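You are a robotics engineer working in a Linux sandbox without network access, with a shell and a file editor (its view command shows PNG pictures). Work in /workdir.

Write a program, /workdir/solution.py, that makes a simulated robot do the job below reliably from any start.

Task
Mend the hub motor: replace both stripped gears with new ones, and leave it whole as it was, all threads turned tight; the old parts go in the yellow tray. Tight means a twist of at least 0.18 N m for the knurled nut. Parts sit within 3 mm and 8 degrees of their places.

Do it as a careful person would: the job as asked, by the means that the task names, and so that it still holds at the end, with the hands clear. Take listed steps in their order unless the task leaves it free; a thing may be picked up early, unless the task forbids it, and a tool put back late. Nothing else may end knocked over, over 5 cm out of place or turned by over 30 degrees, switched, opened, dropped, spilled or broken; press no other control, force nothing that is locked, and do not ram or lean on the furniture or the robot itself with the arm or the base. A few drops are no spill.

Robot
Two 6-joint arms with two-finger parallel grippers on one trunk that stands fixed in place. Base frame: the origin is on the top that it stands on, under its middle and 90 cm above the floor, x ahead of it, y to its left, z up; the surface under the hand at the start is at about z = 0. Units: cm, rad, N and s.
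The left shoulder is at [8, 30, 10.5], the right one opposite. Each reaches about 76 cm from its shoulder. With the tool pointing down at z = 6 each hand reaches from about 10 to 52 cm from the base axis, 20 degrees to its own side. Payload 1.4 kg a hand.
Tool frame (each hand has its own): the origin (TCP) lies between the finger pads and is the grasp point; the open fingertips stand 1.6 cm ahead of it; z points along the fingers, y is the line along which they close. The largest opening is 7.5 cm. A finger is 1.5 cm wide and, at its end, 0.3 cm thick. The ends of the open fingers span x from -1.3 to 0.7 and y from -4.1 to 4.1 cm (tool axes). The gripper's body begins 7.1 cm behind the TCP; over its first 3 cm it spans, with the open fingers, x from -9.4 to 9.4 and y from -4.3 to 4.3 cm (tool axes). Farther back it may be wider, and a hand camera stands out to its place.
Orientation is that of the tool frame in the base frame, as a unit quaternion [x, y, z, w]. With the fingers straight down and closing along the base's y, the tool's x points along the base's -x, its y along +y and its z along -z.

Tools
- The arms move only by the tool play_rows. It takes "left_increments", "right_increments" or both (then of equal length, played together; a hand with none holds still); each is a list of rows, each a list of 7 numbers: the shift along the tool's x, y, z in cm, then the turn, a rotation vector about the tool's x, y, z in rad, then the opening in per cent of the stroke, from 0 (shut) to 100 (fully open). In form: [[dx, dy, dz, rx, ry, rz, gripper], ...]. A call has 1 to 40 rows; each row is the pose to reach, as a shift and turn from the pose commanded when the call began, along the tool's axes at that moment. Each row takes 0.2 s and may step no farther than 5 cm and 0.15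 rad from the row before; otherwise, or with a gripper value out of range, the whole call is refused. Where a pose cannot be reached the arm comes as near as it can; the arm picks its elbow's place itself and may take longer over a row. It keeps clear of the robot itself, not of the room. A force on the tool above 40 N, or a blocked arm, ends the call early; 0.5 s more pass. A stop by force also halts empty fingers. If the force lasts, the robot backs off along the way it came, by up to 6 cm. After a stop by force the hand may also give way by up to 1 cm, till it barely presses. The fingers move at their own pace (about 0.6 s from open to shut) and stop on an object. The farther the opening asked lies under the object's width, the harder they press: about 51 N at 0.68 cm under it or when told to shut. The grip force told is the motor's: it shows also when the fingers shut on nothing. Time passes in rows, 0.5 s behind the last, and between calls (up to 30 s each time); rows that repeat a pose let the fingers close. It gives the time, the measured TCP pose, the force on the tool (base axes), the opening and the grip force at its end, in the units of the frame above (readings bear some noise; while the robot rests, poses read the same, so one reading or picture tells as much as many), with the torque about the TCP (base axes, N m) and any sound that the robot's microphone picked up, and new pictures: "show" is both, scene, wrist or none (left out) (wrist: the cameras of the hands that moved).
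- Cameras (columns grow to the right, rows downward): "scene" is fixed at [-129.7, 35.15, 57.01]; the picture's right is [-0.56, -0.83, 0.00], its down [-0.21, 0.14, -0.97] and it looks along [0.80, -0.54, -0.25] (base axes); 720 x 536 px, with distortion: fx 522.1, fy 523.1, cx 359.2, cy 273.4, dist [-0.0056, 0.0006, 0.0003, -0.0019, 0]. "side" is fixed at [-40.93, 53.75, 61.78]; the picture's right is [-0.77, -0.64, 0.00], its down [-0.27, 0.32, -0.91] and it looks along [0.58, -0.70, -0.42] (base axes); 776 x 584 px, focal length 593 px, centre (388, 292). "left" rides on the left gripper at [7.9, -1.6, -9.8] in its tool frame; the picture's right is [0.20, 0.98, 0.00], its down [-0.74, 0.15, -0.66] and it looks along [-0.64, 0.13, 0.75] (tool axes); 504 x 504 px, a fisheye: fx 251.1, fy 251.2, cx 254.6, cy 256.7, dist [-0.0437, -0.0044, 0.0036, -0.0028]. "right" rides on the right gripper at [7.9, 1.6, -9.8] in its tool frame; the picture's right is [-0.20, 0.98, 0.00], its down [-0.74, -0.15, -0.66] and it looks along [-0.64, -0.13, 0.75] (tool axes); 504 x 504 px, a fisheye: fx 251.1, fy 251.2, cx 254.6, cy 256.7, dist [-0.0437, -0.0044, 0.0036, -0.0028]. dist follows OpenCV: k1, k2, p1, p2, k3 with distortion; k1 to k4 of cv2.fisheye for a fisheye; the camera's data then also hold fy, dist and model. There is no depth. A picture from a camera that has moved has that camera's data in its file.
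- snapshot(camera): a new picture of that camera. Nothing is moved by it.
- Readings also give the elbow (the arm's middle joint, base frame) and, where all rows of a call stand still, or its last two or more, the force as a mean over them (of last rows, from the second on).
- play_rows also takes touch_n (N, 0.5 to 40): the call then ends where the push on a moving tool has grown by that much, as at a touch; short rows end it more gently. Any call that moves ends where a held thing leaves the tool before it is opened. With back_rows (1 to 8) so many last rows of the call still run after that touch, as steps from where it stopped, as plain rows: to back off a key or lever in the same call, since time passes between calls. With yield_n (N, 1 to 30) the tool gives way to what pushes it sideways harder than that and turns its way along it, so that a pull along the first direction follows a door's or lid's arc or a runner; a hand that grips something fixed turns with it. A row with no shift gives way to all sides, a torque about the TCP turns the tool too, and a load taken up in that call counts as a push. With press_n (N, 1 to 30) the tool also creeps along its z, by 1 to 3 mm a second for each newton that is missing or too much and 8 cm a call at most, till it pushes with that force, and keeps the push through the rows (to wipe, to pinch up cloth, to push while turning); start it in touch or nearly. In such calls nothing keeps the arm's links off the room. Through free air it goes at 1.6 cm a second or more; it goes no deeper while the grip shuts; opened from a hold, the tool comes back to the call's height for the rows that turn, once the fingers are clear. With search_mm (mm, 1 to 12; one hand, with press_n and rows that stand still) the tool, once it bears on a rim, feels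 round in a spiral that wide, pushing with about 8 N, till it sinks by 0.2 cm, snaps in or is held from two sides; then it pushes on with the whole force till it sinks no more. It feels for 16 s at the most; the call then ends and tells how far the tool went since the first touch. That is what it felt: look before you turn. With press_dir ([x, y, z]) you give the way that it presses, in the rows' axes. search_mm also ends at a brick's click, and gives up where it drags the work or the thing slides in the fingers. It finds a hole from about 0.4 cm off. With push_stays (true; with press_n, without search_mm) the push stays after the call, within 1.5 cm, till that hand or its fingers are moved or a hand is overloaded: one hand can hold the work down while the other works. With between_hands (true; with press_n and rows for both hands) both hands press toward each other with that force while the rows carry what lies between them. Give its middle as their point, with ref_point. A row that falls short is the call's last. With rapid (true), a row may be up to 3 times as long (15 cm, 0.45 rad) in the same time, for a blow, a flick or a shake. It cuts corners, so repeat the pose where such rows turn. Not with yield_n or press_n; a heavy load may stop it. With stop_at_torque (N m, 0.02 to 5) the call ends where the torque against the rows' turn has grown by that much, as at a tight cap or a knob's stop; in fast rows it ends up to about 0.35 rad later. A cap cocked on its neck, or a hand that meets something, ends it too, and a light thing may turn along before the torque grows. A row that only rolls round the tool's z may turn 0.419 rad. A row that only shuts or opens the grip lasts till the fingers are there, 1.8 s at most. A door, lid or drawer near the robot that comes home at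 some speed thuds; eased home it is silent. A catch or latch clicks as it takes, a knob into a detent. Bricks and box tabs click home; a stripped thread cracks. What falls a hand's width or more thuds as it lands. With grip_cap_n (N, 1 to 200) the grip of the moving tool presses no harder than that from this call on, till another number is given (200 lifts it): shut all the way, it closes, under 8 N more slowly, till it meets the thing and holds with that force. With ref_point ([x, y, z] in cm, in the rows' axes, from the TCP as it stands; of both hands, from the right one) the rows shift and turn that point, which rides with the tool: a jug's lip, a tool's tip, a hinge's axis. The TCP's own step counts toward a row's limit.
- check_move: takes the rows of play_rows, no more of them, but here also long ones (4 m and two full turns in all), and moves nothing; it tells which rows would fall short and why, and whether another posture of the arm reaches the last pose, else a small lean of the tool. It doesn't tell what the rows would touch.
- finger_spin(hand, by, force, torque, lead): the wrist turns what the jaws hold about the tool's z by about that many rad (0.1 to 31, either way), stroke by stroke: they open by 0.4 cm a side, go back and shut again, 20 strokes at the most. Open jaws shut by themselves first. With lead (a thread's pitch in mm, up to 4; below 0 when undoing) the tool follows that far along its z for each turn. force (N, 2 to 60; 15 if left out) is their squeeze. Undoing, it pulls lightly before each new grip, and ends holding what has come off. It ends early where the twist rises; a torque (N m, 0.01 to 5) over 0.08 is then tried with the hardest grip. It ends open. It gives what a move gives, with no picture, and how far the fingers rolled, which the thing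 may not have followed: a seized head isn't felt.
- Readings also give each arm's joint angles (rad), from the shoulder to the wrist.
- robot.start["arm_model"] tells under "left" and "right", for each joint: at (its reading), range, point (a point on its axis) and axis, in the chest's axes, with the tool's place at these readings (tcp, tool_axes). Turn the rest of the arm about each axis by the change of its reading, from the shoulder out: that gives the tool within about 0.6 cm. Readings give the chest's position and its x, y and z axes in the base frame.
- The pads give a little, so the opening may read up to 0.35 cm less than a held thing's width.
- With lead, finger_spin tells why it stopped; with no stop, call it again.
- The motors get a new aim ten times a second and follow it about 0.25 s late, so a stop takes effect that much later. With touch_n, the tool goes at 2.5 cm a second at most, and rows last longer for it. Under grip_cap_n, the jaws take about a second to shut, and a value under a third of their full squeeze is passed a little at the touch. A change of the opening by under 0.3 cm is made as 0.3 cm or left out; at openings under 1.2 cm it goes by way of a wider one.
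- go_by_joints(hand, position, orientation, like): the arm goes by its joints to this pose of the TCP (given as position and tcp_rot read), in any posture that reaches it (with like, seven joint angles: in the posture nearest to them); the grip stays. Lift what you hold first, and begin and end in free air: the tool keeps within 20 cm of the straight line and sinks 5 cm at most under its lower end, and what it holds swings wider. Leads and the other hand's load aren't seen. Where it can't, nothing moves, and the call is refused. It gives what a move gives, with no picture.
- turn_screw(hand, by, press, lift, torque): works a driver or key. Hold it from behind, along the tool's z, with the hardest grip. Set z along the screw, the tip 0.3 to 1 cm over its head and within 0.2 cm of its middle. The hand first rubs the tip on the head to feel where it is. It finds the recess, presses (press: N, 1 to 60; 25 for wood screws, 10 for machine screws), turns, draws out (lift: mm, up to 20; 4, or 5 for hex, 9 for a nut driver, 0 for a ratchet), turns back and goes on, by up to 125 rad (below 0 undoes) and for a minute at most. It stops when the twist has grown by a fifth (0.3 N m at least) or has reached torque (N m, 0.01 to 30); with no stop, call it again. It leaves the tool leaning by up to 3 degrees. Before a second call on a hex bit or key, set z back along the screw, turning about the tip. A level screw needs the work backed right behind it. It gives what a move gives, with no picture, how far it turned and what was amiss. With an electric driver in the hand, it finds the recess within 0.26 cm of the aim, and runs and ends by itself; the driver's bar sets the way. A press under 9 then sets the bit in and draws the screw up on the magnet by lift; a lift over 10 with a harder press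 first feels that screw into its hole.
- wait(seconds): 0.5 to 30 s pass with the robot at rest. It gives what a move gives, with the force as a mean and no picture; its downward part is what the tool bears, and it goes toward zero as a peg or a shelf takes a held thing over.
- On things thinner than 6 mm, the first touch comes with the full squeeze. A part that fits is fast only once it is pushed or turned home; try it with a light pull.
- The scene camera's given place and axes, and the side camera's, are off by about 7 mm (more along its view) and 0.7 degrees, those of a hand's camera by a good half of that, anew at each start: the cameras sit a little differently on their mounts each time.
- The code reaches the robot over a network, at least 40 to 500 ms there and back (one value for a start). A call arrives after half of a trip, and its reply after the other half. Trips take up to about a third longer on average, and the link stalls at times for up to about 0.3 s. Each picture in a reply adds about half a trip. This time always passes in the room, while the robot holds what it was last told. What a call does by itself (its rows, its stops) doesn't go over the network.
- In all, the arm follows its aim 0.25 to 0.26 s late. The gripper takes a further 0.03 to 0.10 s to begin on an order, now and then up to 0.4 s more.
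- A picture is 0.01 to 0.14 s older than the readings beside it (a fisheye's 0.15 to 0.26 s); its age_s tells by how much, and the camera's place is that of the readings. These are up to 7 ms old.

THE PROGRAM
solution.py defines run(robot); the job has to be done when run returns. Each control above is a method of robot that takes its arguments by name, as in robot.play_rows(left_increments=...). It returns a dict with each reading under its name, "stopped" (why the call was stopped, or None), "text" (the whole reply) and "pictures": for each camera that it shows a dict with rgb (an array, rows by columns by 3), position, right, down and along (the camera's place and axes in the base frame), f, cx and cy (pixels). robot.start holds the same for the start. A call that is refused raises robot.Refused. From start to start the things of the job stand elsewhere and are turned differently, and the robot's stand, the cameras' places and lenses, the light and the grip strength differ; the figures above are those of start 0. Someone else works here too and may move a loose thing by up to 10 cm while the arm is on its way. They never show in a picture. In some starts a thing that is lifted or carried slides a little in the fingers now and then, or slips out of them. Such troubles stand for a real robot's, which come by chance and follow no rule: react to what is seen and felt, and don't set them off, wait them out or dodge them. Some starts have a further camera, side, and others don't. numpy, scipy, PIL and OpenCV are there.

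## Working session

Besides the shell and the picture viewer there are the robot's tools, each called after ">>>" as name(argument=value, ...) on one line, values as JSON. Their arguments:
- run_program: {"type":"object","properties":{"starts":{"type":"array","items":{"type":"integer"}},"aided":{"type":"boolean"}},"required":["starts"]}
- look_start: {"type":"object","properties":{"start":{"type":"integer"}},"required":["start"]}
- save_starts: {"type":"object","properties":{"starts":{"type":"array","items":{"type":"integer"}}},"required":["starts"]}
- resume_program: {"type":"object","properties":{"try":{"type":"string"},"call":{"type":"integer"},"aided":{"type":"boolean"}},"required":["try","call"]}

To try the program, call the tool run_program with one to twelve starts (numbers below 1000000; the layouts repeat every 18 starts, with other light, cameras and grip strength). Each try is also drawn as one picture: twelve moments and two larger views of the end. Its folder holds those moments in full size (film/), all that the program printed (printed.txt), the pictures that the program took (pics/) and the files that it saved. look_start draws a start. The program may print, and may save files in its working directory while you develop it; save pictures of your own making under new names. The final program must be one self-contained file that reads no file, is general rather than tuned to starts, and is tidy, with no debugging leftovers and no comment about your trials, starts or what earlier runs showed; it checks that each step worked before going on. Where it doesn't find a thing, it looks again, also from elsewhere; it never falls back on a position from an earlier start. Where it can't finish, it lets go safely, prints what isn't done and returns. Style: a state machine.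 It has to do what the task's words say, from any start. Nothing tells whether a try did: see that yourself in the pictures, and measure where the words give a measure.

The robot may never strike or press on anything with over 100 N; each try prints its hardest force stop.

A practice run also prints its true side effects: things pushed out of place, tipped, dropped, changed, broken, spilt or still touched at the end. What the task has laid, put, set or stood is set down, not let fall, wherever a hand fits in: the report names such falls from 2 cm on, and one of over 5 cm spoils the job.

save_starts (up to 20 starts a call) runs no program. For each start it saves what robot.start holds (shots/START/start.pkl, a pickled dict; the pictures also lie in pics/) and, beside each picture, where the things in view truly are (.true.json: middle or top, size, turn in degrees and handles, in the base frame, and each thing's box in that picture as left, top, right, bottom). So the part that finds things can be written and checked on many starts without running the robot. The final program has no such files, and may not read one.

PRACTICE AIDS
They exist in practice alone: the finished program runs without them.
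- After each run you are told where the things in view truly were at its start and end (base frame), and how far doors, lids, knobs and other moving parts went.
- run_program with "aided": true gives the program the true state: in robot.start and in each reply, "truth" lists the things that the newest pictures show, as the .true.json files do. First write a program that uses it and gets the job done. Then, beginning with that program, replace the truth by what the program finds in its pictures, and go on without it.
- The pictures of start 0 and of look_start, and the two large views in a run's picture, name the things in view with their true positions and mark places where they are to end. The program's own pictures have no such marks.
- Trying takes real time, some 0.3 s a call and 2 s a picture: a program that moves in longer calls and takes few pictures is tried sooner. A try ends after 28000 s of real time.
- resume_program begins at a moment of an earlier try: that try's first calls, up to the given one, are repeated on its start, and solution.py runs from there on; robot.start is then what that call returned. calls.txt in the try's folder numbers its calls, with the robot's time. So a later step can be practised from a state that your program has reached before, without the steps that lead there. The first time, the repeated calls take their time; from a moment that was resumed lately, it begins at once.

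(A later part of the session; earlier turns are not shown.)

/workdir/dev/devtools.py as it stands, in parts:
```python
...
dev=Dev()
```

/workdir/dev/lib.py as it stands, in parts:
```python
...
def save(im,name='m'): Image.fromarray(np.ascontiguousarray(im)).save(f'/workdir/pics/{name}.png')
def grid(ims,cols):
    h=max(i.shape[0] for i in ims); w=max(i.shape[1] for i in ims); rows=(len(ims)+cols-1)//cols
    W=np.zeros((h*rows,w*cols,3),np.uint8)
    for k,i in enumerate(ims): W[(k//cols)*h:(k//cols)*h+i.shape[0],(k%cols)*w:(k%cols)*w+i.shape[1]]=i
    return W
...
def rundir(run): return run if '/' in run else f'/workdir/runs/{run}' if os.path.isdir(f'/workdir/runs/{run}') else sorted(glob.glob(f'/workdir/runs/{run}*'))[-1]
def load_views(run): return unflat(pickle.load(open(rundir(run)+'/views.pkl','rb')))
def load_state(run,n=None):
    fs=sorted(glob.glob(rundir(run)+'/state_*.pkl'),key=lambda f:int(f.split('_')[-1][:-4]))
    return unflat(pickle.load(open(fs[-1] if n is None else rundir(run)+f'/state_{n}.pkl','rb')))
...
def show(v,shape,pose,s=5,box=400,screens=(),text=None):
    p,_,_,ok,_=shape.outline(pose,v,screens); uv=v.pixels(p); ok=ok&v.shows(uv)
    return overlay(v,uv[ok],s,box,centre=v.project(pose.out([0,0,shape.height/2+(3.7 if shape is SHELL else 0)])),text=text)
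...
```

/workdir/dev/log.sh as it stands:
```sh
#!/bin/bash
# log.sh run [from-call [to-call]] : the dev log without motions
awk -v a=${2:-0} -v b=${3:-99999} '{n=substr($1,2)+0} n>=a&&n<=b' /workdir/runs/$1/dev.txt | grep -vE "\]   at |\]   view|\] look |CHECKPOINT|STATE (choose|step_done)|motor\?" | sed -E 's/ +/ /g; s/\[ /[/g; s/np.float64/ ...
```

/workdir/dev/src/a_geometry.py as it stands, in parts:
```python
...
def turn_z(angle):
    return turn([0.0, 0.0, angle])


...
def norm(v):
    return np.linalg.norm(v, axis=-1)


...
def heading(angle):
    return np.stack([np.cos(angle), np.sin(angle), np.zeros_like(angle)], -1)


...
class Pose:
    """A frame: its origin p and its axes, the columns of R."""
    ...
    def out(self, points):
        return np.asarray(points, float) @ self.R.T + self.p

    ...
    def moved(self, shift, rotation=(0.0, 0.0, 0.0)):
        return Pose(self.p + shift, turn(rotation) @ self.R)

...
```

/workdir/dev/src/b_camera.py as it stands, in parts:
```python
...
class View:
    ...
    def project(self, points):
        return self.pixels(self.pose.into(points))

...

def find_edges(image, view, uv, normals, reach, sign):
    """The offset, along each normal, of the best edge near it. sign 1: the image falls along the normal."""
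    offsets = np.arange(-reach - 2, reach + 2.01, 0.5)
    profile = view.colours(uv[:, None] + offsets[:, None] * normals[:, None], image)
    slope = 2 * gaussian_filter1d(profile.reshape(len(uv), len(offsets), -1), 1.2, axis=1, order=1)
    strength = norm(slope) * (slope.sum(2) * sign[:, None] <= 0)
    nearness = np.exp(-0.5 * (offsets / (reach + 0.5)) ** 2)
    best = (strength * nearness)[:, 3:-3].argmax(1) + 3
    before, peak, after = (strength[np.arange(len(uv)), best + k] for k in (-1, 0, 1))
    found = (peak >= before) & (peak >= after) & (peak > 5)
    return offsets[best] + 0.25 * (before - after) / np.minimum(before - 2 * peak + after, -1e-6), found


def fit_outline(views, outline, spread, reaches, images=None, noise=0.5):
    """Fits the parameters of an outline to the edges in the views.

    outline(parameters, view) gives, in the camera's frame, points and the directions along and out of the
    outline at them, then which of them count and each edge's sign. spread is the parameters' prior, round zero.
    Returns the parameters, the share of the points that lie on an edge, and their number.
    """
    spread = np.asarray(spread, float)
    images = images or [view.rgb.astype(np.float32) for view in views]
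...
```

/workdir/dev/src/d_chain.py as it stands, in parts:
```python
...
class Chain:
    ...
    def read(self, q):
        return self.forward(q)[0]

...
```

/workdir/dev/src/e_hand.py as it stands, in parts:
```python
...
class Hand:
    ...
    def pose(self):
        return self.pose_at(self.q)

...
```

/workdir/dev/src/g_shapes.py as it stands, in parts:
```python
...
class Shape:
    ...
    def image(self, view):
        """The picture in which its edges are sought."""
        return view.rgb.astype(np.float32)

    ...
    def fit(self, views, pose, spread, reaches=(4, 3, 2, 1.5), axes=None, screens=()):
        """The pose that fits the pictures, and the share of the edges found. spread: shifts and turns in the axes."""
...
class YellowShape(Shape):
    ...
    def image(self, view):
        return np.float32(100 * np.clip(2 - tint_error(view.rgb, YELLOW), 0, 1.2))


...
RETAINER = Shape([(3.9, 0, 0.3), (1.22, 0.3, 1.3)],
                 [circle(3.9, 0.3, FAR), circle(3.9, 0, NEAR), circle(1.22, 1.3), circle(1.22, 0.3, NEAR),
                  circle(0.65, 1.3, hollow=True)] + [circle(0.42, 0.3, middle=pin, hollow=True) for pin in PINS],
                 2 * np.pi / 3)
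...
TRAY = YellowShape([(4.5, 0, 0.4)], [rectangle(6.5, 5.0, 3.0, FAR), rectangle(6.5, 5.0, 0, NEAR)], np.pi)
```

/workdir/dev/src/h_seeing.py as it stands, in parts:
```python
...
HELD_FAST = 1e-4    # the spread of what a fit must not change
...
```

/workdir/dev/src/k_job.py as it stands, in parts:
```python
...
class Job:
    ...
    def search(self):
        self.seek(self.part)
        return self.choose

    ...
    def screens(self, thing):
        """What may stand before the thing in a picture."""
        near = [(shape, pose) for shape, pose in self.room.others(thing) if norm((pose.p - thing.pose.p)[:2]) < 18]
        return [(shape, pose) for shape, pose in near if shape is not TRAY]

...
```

```bash
cd /workdir/dev && ./log.sh 027_start1 249 266 | grep -v travel; ./log.sh 027_start7 348 363 | grep -v travel;  ./log.sh 027_start12 300 316 | grep -v travel; for k in 1 7 12; do ./log.sh 027_start$k | grep -E "set down|spot new" | head -7; done
```

```text
[249 488s] motor motor [-0.78 0.14 -0. ] -90.114 0.614
[249 488s] seat new gear [-0.07 -0.38 0.25] 0.177 0.655
[249 488s] STATE approach new gear mount
[249 488s] grasp new gear 2.232 lean 0.0 rolls 57.839 12.913
[251 494s] confirm new gear [0.9 0.2 -0. ] -4.763 0.0 0.252
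[251 494s] SETBACK the new gear is not where it was
[251 494s] STATE recover new gear mount
[253 496s] STATE search new gear mount
[259 505s] spot new gear [31.73 28.77 1.99] [32.02 28.79 -0.01] 0.537 0.812 0.38
[259 505s] STATE approach new gear mount
[259 505s] grasp new gear 2.211 lean 0.0 rolls -0.78 12.913
[261 510s] confirm new gear [-0.5 -0.31 -0. ] 2.988 0.896 0.444
[261 510s] STATE take new gear mount
[263 512s] confirm new gear [0.08 0.12 -0. ] -177.328 0.8 0.471
[348 710s] motor cover [0. 0.1 -0. ] -0.312 0.784
[348 710s] seat spacer [-0.12 -0.22 0.4 ] 0.0 0.615
[348 710s] STATE approach nut mount
[348 710s] grasp nut 2.763 lean 0.0 rolls 0.675 64.992
[350 717s] confirm nut [0. 0. 0.] 153.945 0.0 1.796
[350 717s] SETBACK the nut is not where it was
[350 717s] STATE recover nut mount
[352 720s] STATE search nut mount
[358 727s] spot nut [61.73 53.44 1.43] [61.26 53.84 1.51] 29.055 0.637 1.137
[358 727s] spot nut [22.98 33.69 1.43] [23.11 33.81 -0.12] 1.758 0.877 1.161
[358 727s] STATE approach nut mount
[358 727s] grasp nut 2.49 lean 0.0 rolls 54.686 64.992
[360 735s] confirm nut [-0.39 0.05 0. ] 0.01 0.774 1.341
[360 735s] STATE take nut mount
[362 737s] confirm nut [-0.32 0.05 0. ] 45.01 0.679 1.261
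[300 558s] motor motor [-0.07 0.29 0. ] -90.423 0.682
[300 558s] seat retainer [-0.7 -0.28 -0.28] 0.344 0.597
[300 558s] STATE approach cover mount
[300 558s] grasp cover 3.021 lean 8.0 rolls -0.422 -1.453
[302 566s] confirm cover [2.3 -1.68 -0. ] 80.058 0.0 0.269
[302 566s] SETBACK the cover is not where it was
[302 566s] STATE recover cover mount
[304 569s] STATE search cover mount
[310 575s] spot cover [24.71 41.99 2.02] [23.93 41.82 0.37] 0.719 0.788 0.168
[310 575s] STATE approach cover mount
[310 575s] grasp cover 2.752 lean 8.0 rolls -40.897 36.072
[312 581s] confirm cover [0.49 0.59 -0. ] -0.002 0.743 0.099
[312 581s] STATE take cover mount
[314 582s] confirm cover [-0.09 -0.26 -0. ] -0.002 0.793 0.141
[28 38s] spot new gear [20.23 16.52 1.99] [20.15 16.62 1.06] 0.602 0.85 0.39
[28 38s] spot new gear [22.98 25.52 0.79] [22.95 25.55 -0.11] 0.61 0.841 0.359
[113 219s] set down [32.06 33.98 -0.03] 0.513 -0.21
[134 254s] set down [29.04 41.02 -0.1 ] 0.282 -0.21
[154 291s] set down [32.93 52.19 -0.07] 0.748 -0.21
[174 332s] set down [39.54 40.05 -0.12] 0.282 -0.21
[200 396s] set down [36.42 -20.12 2.46] 36.264 -0.21
[28 42s] spot new gear [21.23 17.69 1.9 ] [21.15 17.74 0.93] 0.795 0.804 0.12
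[28 42s] spot new gear [29.73 25.94 0.7 ] [29.58 26.09 -0.26] 1.379 0.824 0.108
[111 226s] set down [32.31 35.02 -0.15] 0.301 -0.3
[131 264s] set down [39.73 36.77 -0.23] 0.3 -0.3
[151 305s] set down [26.2 45.82 -0.19] 0.4 -0.3
[170 346s] set down [15.21 55.54 -0.14] 0.032 -0.3
[194 410s] set down [36.57 -19.54 2.77] 36.178 -0.3
[28 36s] spot new gear [38.21 14.99 2.41] [38.01 14.97 1.47] 1.777 0.771 0.158
[28 36s] spot new gear [28.21 20.49 2.41] [28.22 20.42 1.52] 1.71 0.748 0.161
[111 208s] set down [31.96 34.06 0.33] 0.453 0.213
[132 243s] set down [39.39 36.29 0.38] 0.286 0.213
[152 281s] set down [28.08 45.74 0.42] 0.649 0.213
[172 319s] set down [15.5 53.43 0.4 ] 0.519 0.213
[196 377s] set down [36.64 -20.14 3.07] 36.607 0.213
```

```bash
cd /workdir/dev && for k in 1 2 4 5 7 10 12 13 15 16 17; do echo "$k: down $(grep -E '\] down' /workdir/runs/027_start$k/dev.txt | awk '{printf "%.2f ",$4}') | $(grep 'entry miss' /workdir/runs/027_start$k/dev.txt | sed -E 's/.*miss \[([^]]*)\].*/\1/' | awk '{printf "%.1f/%.1f ",sqrt($1*$1+$2*$2),$3}')"; done; cat > t.py <<'E'
from lib import *
ims=[]
for run,cs in (('027_start2',(313,325,327,333)),('027_start12',(302,312))):
  V=load_views(run)
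  for c in cs:
    v=next(v for v in V if v.call==c); ims.append(cv2.resize(cv2.getRectSubPix(v.rgb,(260,260),(254,150))[::-1,::-1],(400,400),interpolation=cv2.INTER_CUBIC))
V=load_views('027_start4')
for v in V[1:3]+V[-1:]: ims.append(cv2.resize(cv2.getRectSubPix(v.rgb,(220,220),tuple(v.project(np.array([31.8,6.3,9]))))[::-1,::-1],(400,400),interpolation=cv2.INTER_CUBIC))
save(grid(ims,3))
E
python t.py
```

```text
1: down 0.11 0.13 -0.01 -0.01 0.01 0.22  | 0.4/1.4 0.4/-1.4 0.2/-0.5 0.2/0.1 0.1/-1.4 0.5/0.4 
2: down 0.06 0.06 -0.02 -0.02 -0.00 0.10  | 0.6/2.1 2.0/1.0 0.9/-2.2 0.5/-0.4 0.2/-0.1 0.5/0.7 
4: down 0.05 0.00 -0.09 -0.01 0.07 0.14  | 0.6/0.8 0.5/-1.4 0.3/0.4 0.9/-0.4 1.2/2.3 0.1/1.3 
5: down 0.12 0.09 -0.01 -0.00 0.01 0.14  | 0.6/0.6 0.5/0.9 0.4/-4.1 1.1/-0.7 0.8/0.3 0.2/0.3 
7: down -0.04 0.08 -0.02 -0.02 -0.02 0.23  | 0.7/0.7 0.4/0.8 0.2/-0.4 0.3/2.4 0.6/0.9 0.3/-0.3 
10: down 0.03 0.01 -0.04 -0.01 0.00 0.20  | 1.2/-1.4 0.5/-0.6 0.4/-1.6 0.3/0.2 0.6/-1.2 0.3/-1.4 
12: down 0.10 0.09 -0.03 -0.05 0.15 0.14  | 0.9/1.7 0.2/1.1 1.2/0.7 1.3/3.0 0.8/-1.3 0.1/-0.5 
13: down 0.15 -0.00 -0.04 -0.03 0.04 0.19  | 1.2/-1.0 0.9/-0.6 0.2/-1.8 0.2/-0.1 0.3/0.6 0.6/0.7 
15: down 0.01 0.09 -0.07 -0.01 0.00 0.17  | 1.8/2.0 0.7/-1.0 0.8/0.1 1.2/-0.5 0.9/3.0 1.0/0.3 0.1/-0.2 
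16: down 0.01 0.09 -0.04 -0.03 -0.05 -0.02  | 0.7/-0.1 0.5/-0.8 0.7/1.1 0.7/-0.9 0.0/0.5 0.3/-0.4 
17: down 0.00 0.03 -0.06 -0.02 0.08 0.07  | 0.9/0.8 0.2/-0.5 0.3/0.2 0.7/1.8 0.5/1.3 0.7/0.5 
```

View /workdir/pics/m.png

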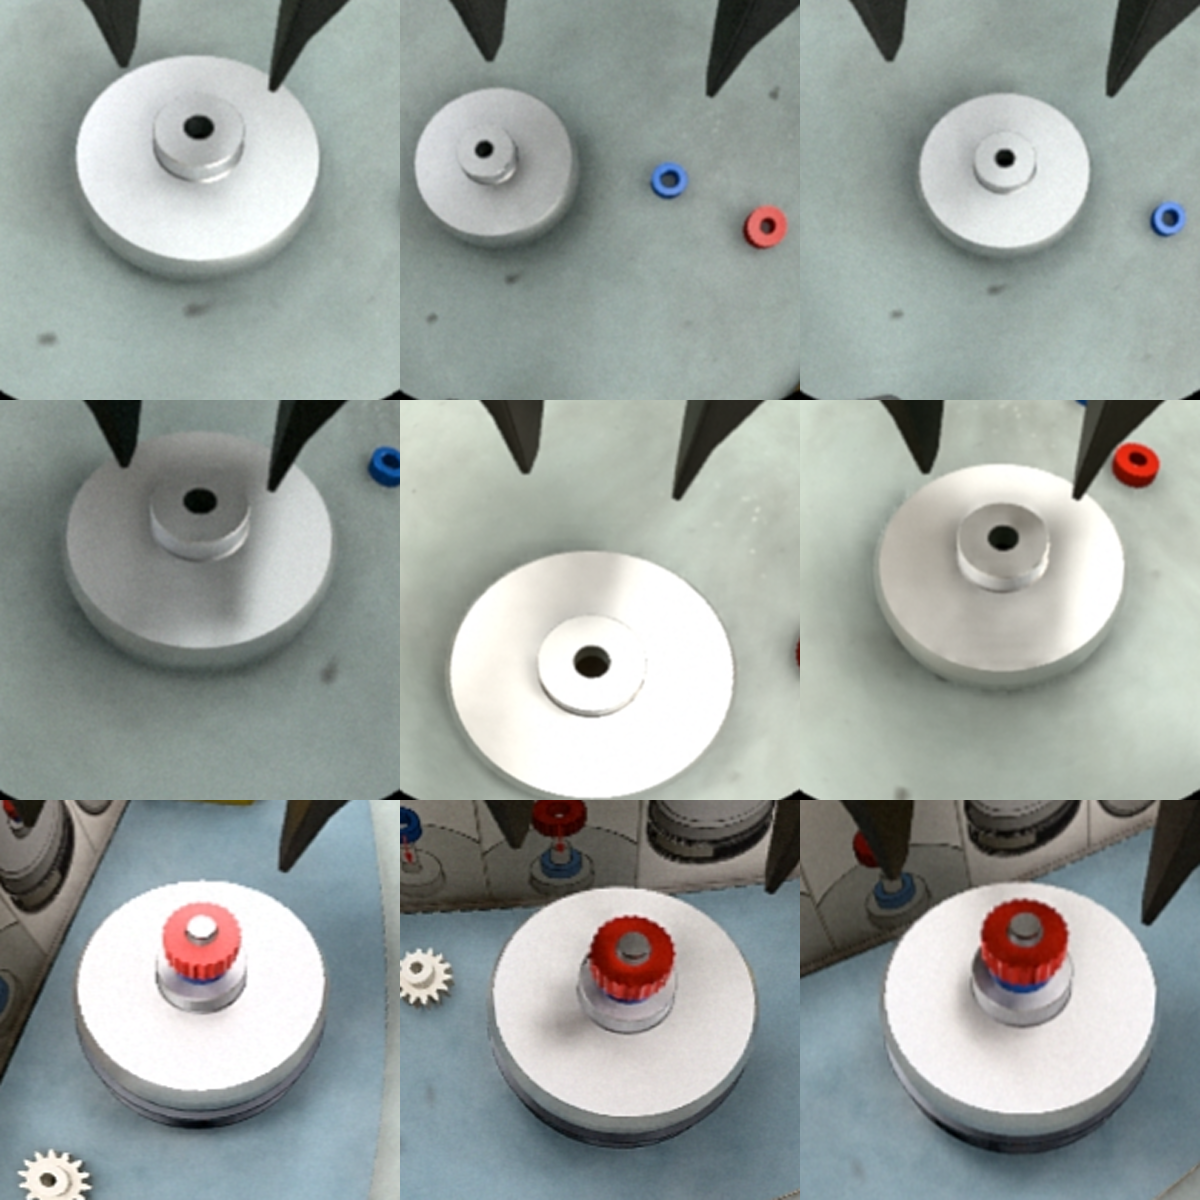

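```bash
cd /workdir/dev && cat > t.py <<'E'
from lib import *
ims=[]
for run,c,n in (('027_start9',216,214),('027_start2',215,213),('027_start12',None,None)):
    V=load_views(run); 
    if c is None:
        import re; l=[l for l in open(rundir(run)+'/dev.txt') if 'confirm yellow' in l][0]; c=int(l[1:].split()[0])
    fs=sorted(int(f.split('_')[-1][:-4]) for f in glob.glob(rundir(run)+'/state_*.pkl')); j=load_state(run,max(f for f in fs if f<c))
    v=next(v for v in V if v.call==c)
    P,s=TRAY.fit([v],j.tray.pose,[.4,.4,HELD_FAST,HELD_FAST,HELD_FAST,.1],(8,5,3,2,1.5)); print(P.p,s,j.room.bench)
    ims.append(show(v,TRAY,P,2,560))
    if len(ims)<3:
        im=TRAY.image(v); w=copy.copy(v); w.rgb=np.repeat(np.uint8(im*2)[...,None],3,2); ims.append(show(w,TRAY,P,2,560))
save(grid(ims,2))
E
python t.py
```

```text
[ 36.4  -22.65   0.57] 0.4186046511627907 -0.4514853712024074
[ 36.35 -21.89   1.65] 0.3611111111111111 0.6851700557832103
[ 36.26 -21.94   1.18] 0.45454545454545453 0.21281473227636916
```

View /workdir/pics/m.png

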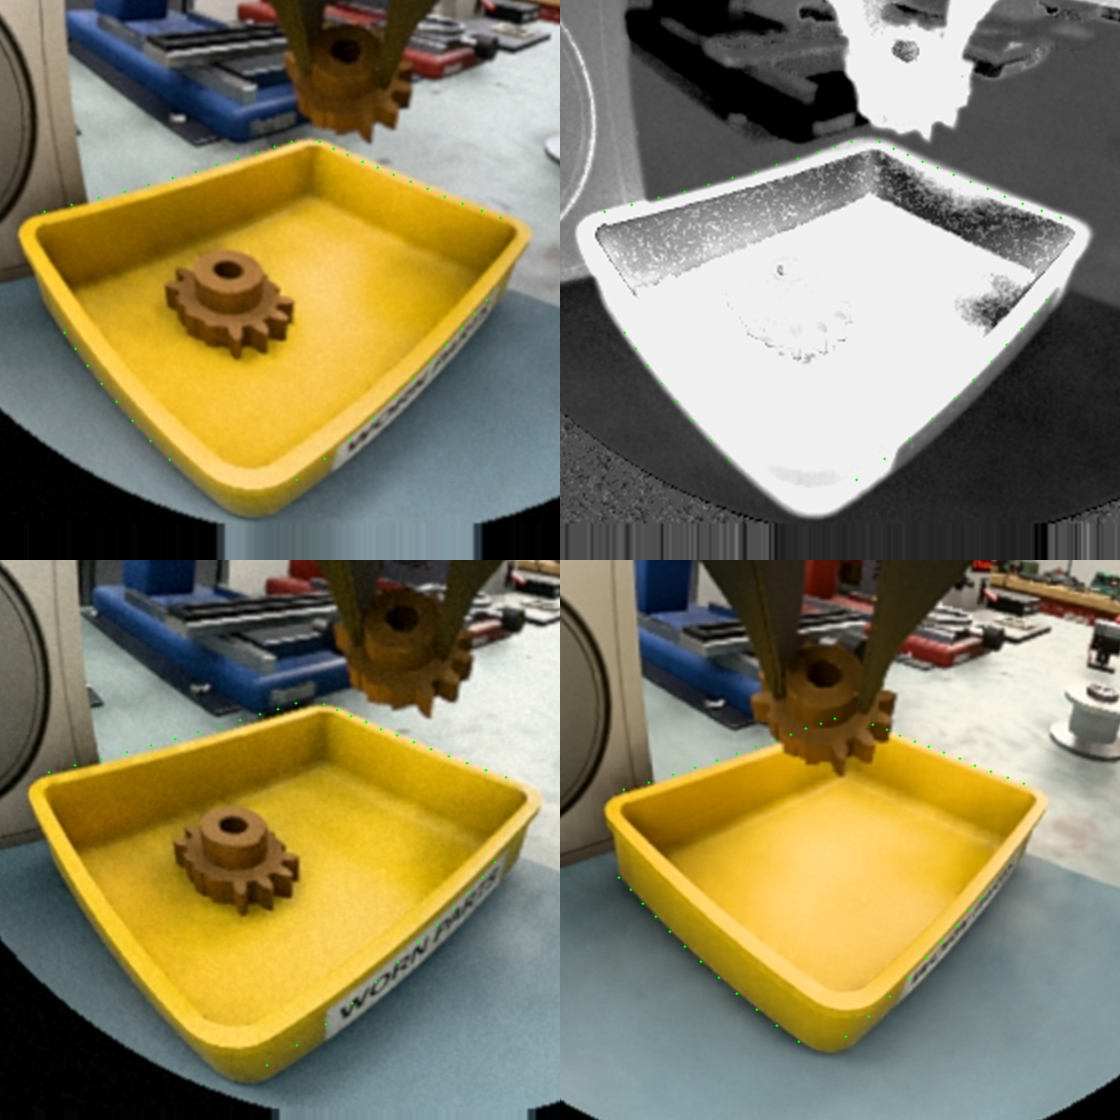

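```bash
cd /workdir/dev && cat > t.py <<'E'
import lib
from lib import *
import re,inspect
src=open('src/b_camera.py').read(); fe=src[src.index('def find_edges'):src.index('def fit_outline')]
def cases(run):
    V=load_views(run); fs=sorted(int(f.split('_')[-1][:-4]) for f in glob.glob(rundir(run)+'/state_*.pkl')); out=[]
    for l in open(rundir(run)+'/dev.txt'):
        m=re.match(r'\[(\d+) \d+s\] confirm (retainer|spacer|nut|new gear) ',l)
        if m:
            c=int(m[1]); j=load_state(run,max(f for f in fs if f<c)); part=j.steps[0][0]
            if part is None or part.name!=m[2] or part.pose is None or j.hold: continue
            j.part=part; out.append((m[2],next(v for v in V if v.call==c),part,j.screens(part)))
    return out
C={r:cases(r) for r in ('027_start16','027_start5','027_start4')}
for th in (5,3.5,2.5):
    exec(fe.replace('peak > 5',f'peak > {th}'),lib.__dict__)
    for r,cs in C.items():
        R={}
        for name,v,part,scr in cs:
            sh=part.shape; sp=[.4,.4,HELD_FAST,HELD_FAST,HELD_FAST,.1 if sh.period else HELD_FAST]
            yaws=np.arange(0,sh.period,.17) if sh is RETAINER else [0]
            P,s=max((sh.fit([v],part.pose@Pose(np.zeros(3),turn_z(y)),sp,(8,5,3,2,1.5),screens=scr) for y in yaws),key=lambda f:f[1])
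            f=[sh.fit([v],P.moved(d*heading(a)),sp,(8,5,3,2,1.5),screens=scr) for a in np.arange(0,6,1.1) for d in (1.5,5)]
            R.setdefault(name,[]).append((s,max([0]+[x[1] for x in f if norm(x[0].p-P.p)>.4])))
        print(th,r,{k:(round(min(a for a,b in x),2),round(max(b for a,b in x),2)) for k,x in R.items()})
E
python t.py | sed 's/np.float64//g'
```

```text
5 027_start16 {'spacer': ((0.48), (0.35)), 'retainer': ((0.5), (0.31)), 'new gear': ((0.61), (0.28)), 'nut': ((0.65), (0.24))}
5 027_start5 {'spacer': ((0.49), (0.31)), 'retainer': ((0.48), (0.26)), 'new gear': ((0.7), (0.27)), 'nut': ((0.65), 0)}
5 027_start4 {'spacer': ((0.49), (0.47)), 'retainer': ((0.56), (0.39)), 'new gear': ((0.78), (0.34)), 'nut': ((0.7), (0.33))}
3.5 027_start16 {'spacer': ((0.56), (0.48)), 'retainer': ((0.52), (0.37)), 'new gear': ((0.61), (0.39)), 'nut': ((0.65), (0.38))}
3.5 027_start5 {'spacer': ((0.49), (0.41)), 'retainer': ((0.51), (0.32)), 'new gear': ((0.7), (0.31)), 'nut': ((0.69), (0.26))}
3.5 027_start4 {'spacer': ((0.49), (0.49)), 'retainer': ((0.59), (0.49)), 'new gear': ((0.78), (0.43)), 'nut': ((0.72), (0.48))}
2.5 027_start16 {'spacer': ((0.56), (0.53)), 'retainer': ((0.53), (0.41)), 'new gear': ((0.61), (0.5)), 'nut': ((0.65), (0.41))}
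2.5 027_start5 {'spacer': ((0.49), (0.45)), 'retainer': ((0.51), (0.38)), 'new gear': ((0.7), (0.36)), 'nut': ((0.69), (0.37))}
2.5 027_start4 {'spacer': ((0.49), (0.62)), 'retainer': ((0.6), (0.51)), 'new gear': ((0.78), (0.46)), 'nut': ((0.72), (0.57))}
```

```bash
cd /workdir/dev && cat > entry.py <<'E'
import sys,glob,re,numpy as np
np.set_printoptions(suppress=True,precision=1,linewidth=220,sign='+',floatmode='fixed')
for d in sys.argv[1:]:
    L=open(f'/workdir/runs/{d}/dev.txt').read().splitlines(); print(d)
    ats=[(i,np.array(re.search(r'at \[([^\]]*)\]',l)[1].split(),float),np.array(re.search(r'lag \[([^\]]*)\]',l)[1].split(),float)) for i,l in enumerate(L) if '  at [' in l]
    for i,l in enumerate(L):
        if 'entry miss' in l:
            m=np.array(re.search(r'miss \[([^\]]*)\]',l)[1].split(),float); k=max(n for n,a in enumerate(ats) if a[0]<i); t=ats[k][1]*10-m
            name=[x for x in L[:i] if 'STATE mount' in x][-1].split()[4]
            print(f'{name:8}',' '.join(f'{(a[1]*10-t)}lag{a[2]}'.replace(' ','') for a in ats[k-3:k+2]))
E
python entry.py 027_start15 027_start4 027_start2
```

```text
027_start15
new      [+0.8+1.0+8.6]lag[+0.6+1.1-0.3] [-1.2+0.4+5.5]lag[-0.5+1.6-0.8] [-0.2-0.1+4.7]lag[-0.7+1.6+0.7] [+1.0-1.5+2.0]lag[+0.1+0.0+2.7] [-0.4+0.0-7.4]lag[-0.0+0.3+1.7]
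new      [-2.8+0.3+10.2]lag[-0.7+0.1+1.2] [+0.1-1.1+7.1]lag[-0.5-1.0+2.3] [+0.8+0.1+1.2]lag[+0.3-1.0+0.5] [+0.4+0.5-1.0]lag[+0.8-0.6-0.6] [+0.8-0.3-7.7]lag[+1.0-1.6+1.3]
retainer [+0.1+0.6+8.4]lag[+0.4+0.8-0.4] [-0.1+1.0+7.0]lag[+0.2+1.7+0.6] [+0.7-0.4+3.1]lag[+0.6+0.9+0.7] [+0.7-0.4+0.1]lag[+1.2+0.6+0.8] [-0.8-0.0-11.3]lag[+0.5+0.5-2.2]
cover    [-0.4-1.6+4.4]lag[+0.1-1.0-4.6] [+0.3-0.7+4.4]lag[+1.1-1.1-6.2] [+0.3-0.2+4.6]lag[+1.4-1.2-4.5] [-0.7+1.0-0.5]lag[+0.8-0.3-5.0] [+0.0-0.0-14.6]lag[+0.4-0.8-5.6]
spacer   [+4.2-1.9+7.7]lag[+2.9-2.3-1.2] [+1.0+0.5+3.5]lag[+3.6-2.0-3.5] [+0.5-0.3+3.5]lag[+4.6-1.7-3.0] [-0.6+0.7+3.0]lag[+3.6-1.5-0.0] [-2.9+2.6-2.5]lag[+0.3+1.0+6.5]
spacer   [+3.3-3.9+8.9]lag[+3.0-4.3+0.1] [+0.2-0.6+5.5]lag[+3.4-4.6-0.1] [-1.4+0.8+3.0]lag[+2.0-3.8-0.0] [-0.7+0.7+0.3]lag[+1.4-3.1+0.3] [-0.8+0.9-2.7]lag[+0.4-2.5+6.4]
nut      [+1.2-1.3+8.7]lag[+1.3-1.1-0.5] [-0.5+0.0+5.4]lag[+1.1-0.7-1.1] [-0.9+0.4+3.5]lag[-0.0-0.5-0.6] [+0.1-0.1-0.2]lag[+0.7+0.1-0.8] [+0.3-0.7-6.6]lag[+0.7-0.9+2.5]
027_start4
new      [+0.5+0.6+7.2]lag[+1.1+1.1-1.8] [-0.0-0.8+6.7]lag[+0.8+0.1-1.1] [-0.2-0.6+1.9]lag[+0.7-0.3-2.0] [-0.4-0.5+0.8]lag[+0.3-0.7-1.2] [-0.6+0.4-9.8]lag[+0.1+0.2-0.7]
new      [-2.2+0.3+10.0]lag[-0.7+0.3+0.9] [-0.4-0.5+6.7]lag[-1.1-0.3+1.6] [+0.5-1.1+3.7]lag[-0.7-1.4+2.1] [-0.4+0.3-1.5]lag[-1.1-1.0+0.7] [+0.2+0.0-7.5]lag[-0.9-0.9+1.4]
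retainer [+0.8+0.2+9.1]lag[+0.8+0.4+0.2] [-0.1+0.6+3.9]lag[+1.2+1.2-2.0] [+0.3+0.1+3.3]lag[+1.2+1.0-1.6] [+0.3-0.1+0.4]lag[+1.6+1.0-1.1] [-0.6+0.0-10.3]lag[+1.0+0.9-1.4]
cover    [+1.6-0.9+3.5]lag[+1.8-0.2-5.4] [-0.4-0.4+4.2]lag[+1.7-0.3-7.3] [-0.5-0.3+4.8]lag[+1.4-0.5-5.4] [-0.9+0.3-0.4]lag[+0.5-0.1-5.8] [-0.4+0.0-15.5]lag[+0.3-0.0-6.4]
spacer   [+4.8-4.0+8.3]lag[+5.0-3.4-0.9] [-3.6+2.0+5.6]lag[+2.0-0.8-1.4] [-1.5+0.2+4.5]lag[+0.6-0.7+0.3] [-1.2+0.4+2.3]lag[-0.3+0.1+2.5] [-0.5-0.1-2.2]lag[-0.9+0.1+6.8]
nut      [+0.9-0.6+8.7]lag[+0.9-0.5-0.4] [-0.2+0.2+6.1]lag[+0.8+0.1-0.3] [-0.5+0.5+2.3]lag[+0.4+0.6-1.1] [+0.1+0.0+1.3]lag[+0.1+0.5+0.3] [+0.9-0.6-5.8]lag[+1.0-0.3+3.1]
027_start2
new      [+2.3+1.9+9.0]lag[+1.2+1.6-0.0] [-0.1-0.6+5.4]lag[+1.3+1.5-0.8] [-1.2-0.0+2.6]lag[+0.1+1.6-1.1] [-0.1-0.6+2.1]lag[+0.3+1.3+0.9] [-0.3-0.2-7.7]lag[+0.0+1.2+1.3]
new      [-3.0+2.2+10.3]lag[-0.5+1.6+1.3] [-1.1+0.5+5.2]lag[-1.6+2.3+0.5] [+0.0-0.5+3.8]lag[-1.5+1.8+1.3] [+1.4-1.4+1.0]lag[+0.3+0.8+2.2] [-0.1+0.1-8.4]lag[+0.1+0.8+0.6]
retainer [+0.0+1.3+9.9]lag[+0.3+1.5+0.8] [+0.9+0.4+6.9]lag[+0.8+1.6+1.6] [+0.4-0.5+2.3]lag[+1.2+1.0+0.9] [-0.9+0.1-2.2]lag[+0.5+1.4-1.3] [-0.1+0.0-8.7]lag[+0.4+1.5+0.4]
cover    [+0.6+1.0+2.9]lag[+0.5+1.1-6.0] [-0.1-0.4+4.3]lag[+0.4+0.7-7.7] [-0.0-0.5+4.6]lag[+0.4+0.2-6.1] [+0.1-0.5-0.4]lag[+0.8+0.1-6.5] [-0.1-0.1-14.7]lag[+0.7-0.0-5.7]
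spacer   [+2.6+1.8+9.5]lag[+0.2+0.7+0.7] [+0.7-0.9+7.2]lag[+0.9-0.2+1.6] [-0.5+0.5-0.0]lag[+0.4+0.3-1.3] [-0.2+0.2-0.1]lag[+0.3+0.5-1.5] [+0.1-0.3-10.3]lag[+0.4+0.2-1.1]
nut      [+0.8-0.9+8.6]lag[+0.3-0.3-0.6] [+0.2+0.1+4.9]lag[+0.5-0.2-1.6] [-0.2+0.4+3.1]lag[+0.1+0.2-1.5] [+0.4-0.1+0.7]lag[+0.7+0.2-0.6] [+0.3-0.3-6.5]lag[+0.9-0.3+2.6]
```

```bash
cd /workdir/dev; ls; wc -l src/*.py; cat build.py; cat ed.py; nproc
```

```text
build.py
devtools.py
e1.py
e2.py
e3.py
e4.py
ed.py
edge.py
entry.py
f1.pkl
f1.py
f10.py
f11.py
f12.py
f13.py
f14.py
f15.py
f16.py
f17.py
f18.py
f2.py
f3.pkl
f3.py
f4.py
f5.py
f6.py
f7.py
f8.py
f9.py
full.py
g1.py
g2.py
g3.py
g4.py
geo.py
holds.py
kfit.py
kin.py
lib.py
lib0.py
lib1.py
log.sh
m1.py
mont.py
p.py
sfm.py
sfm_003_start0.pkl
sfm_003_start3.pkl
src
stats.py
t.py
v.py
x1.py
x10.py
x11.py
x12.py
x13.py
x14.py
x2.py
x3.py
x4.py
x5.py
x6.py
x7.py
x8.py
x9.py
xlib.py
y1.py
  127 src/a_geometry.py
  111 src/b_camera.py
  143 src/c_map.py
   69 src/d_chain.py
  162 src/e_hand.py
  167 src/f_calibrate.py
  137 src/g_shapes.py
  101 src/h_seeing.py
  173 src/i_room.py
   79 src/j_parts.py
  582 src/k_job.py
 1851 total
import sys,glob,re
# build.py dev <script>  |  build.py final
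src=''.join(open(f).read() for f in sorted(glob.glob('/workdir/dev/src/*.py')))
if sys.argv[1]=='final':
    out=''.join(l for l in src.splitlines(True) if not l.rstrip().endswith('# dev'))
else:
    out=src+'\n'+open('/workdir/dev/devtools.py').read()+'\n'+open(sys.argv[2]).read()
    for a in sys.argv[3:]: out+='\n'+a+'\n'
compile(out,'solution.py','exec')
open('/workdir/solution.py','w').write(out)
def sub(f,a,b):
    f='/workdir/dev/'+f; s=open(f).read(); assert s.count(a)==1,(f,a,s.count(a)); open(f,'w').write(s.replace(a,b))
def cut(f,a,b,new=''):
    f='/workdir/dev/'+f; s=open(f).read(); assert s.count(a)==1,(f,a,s.count(a)); i=s.index(a); j=s.index(b,i) if b else len(s); open(f,'w').write(s[:i]+new+s[j:])
2
```

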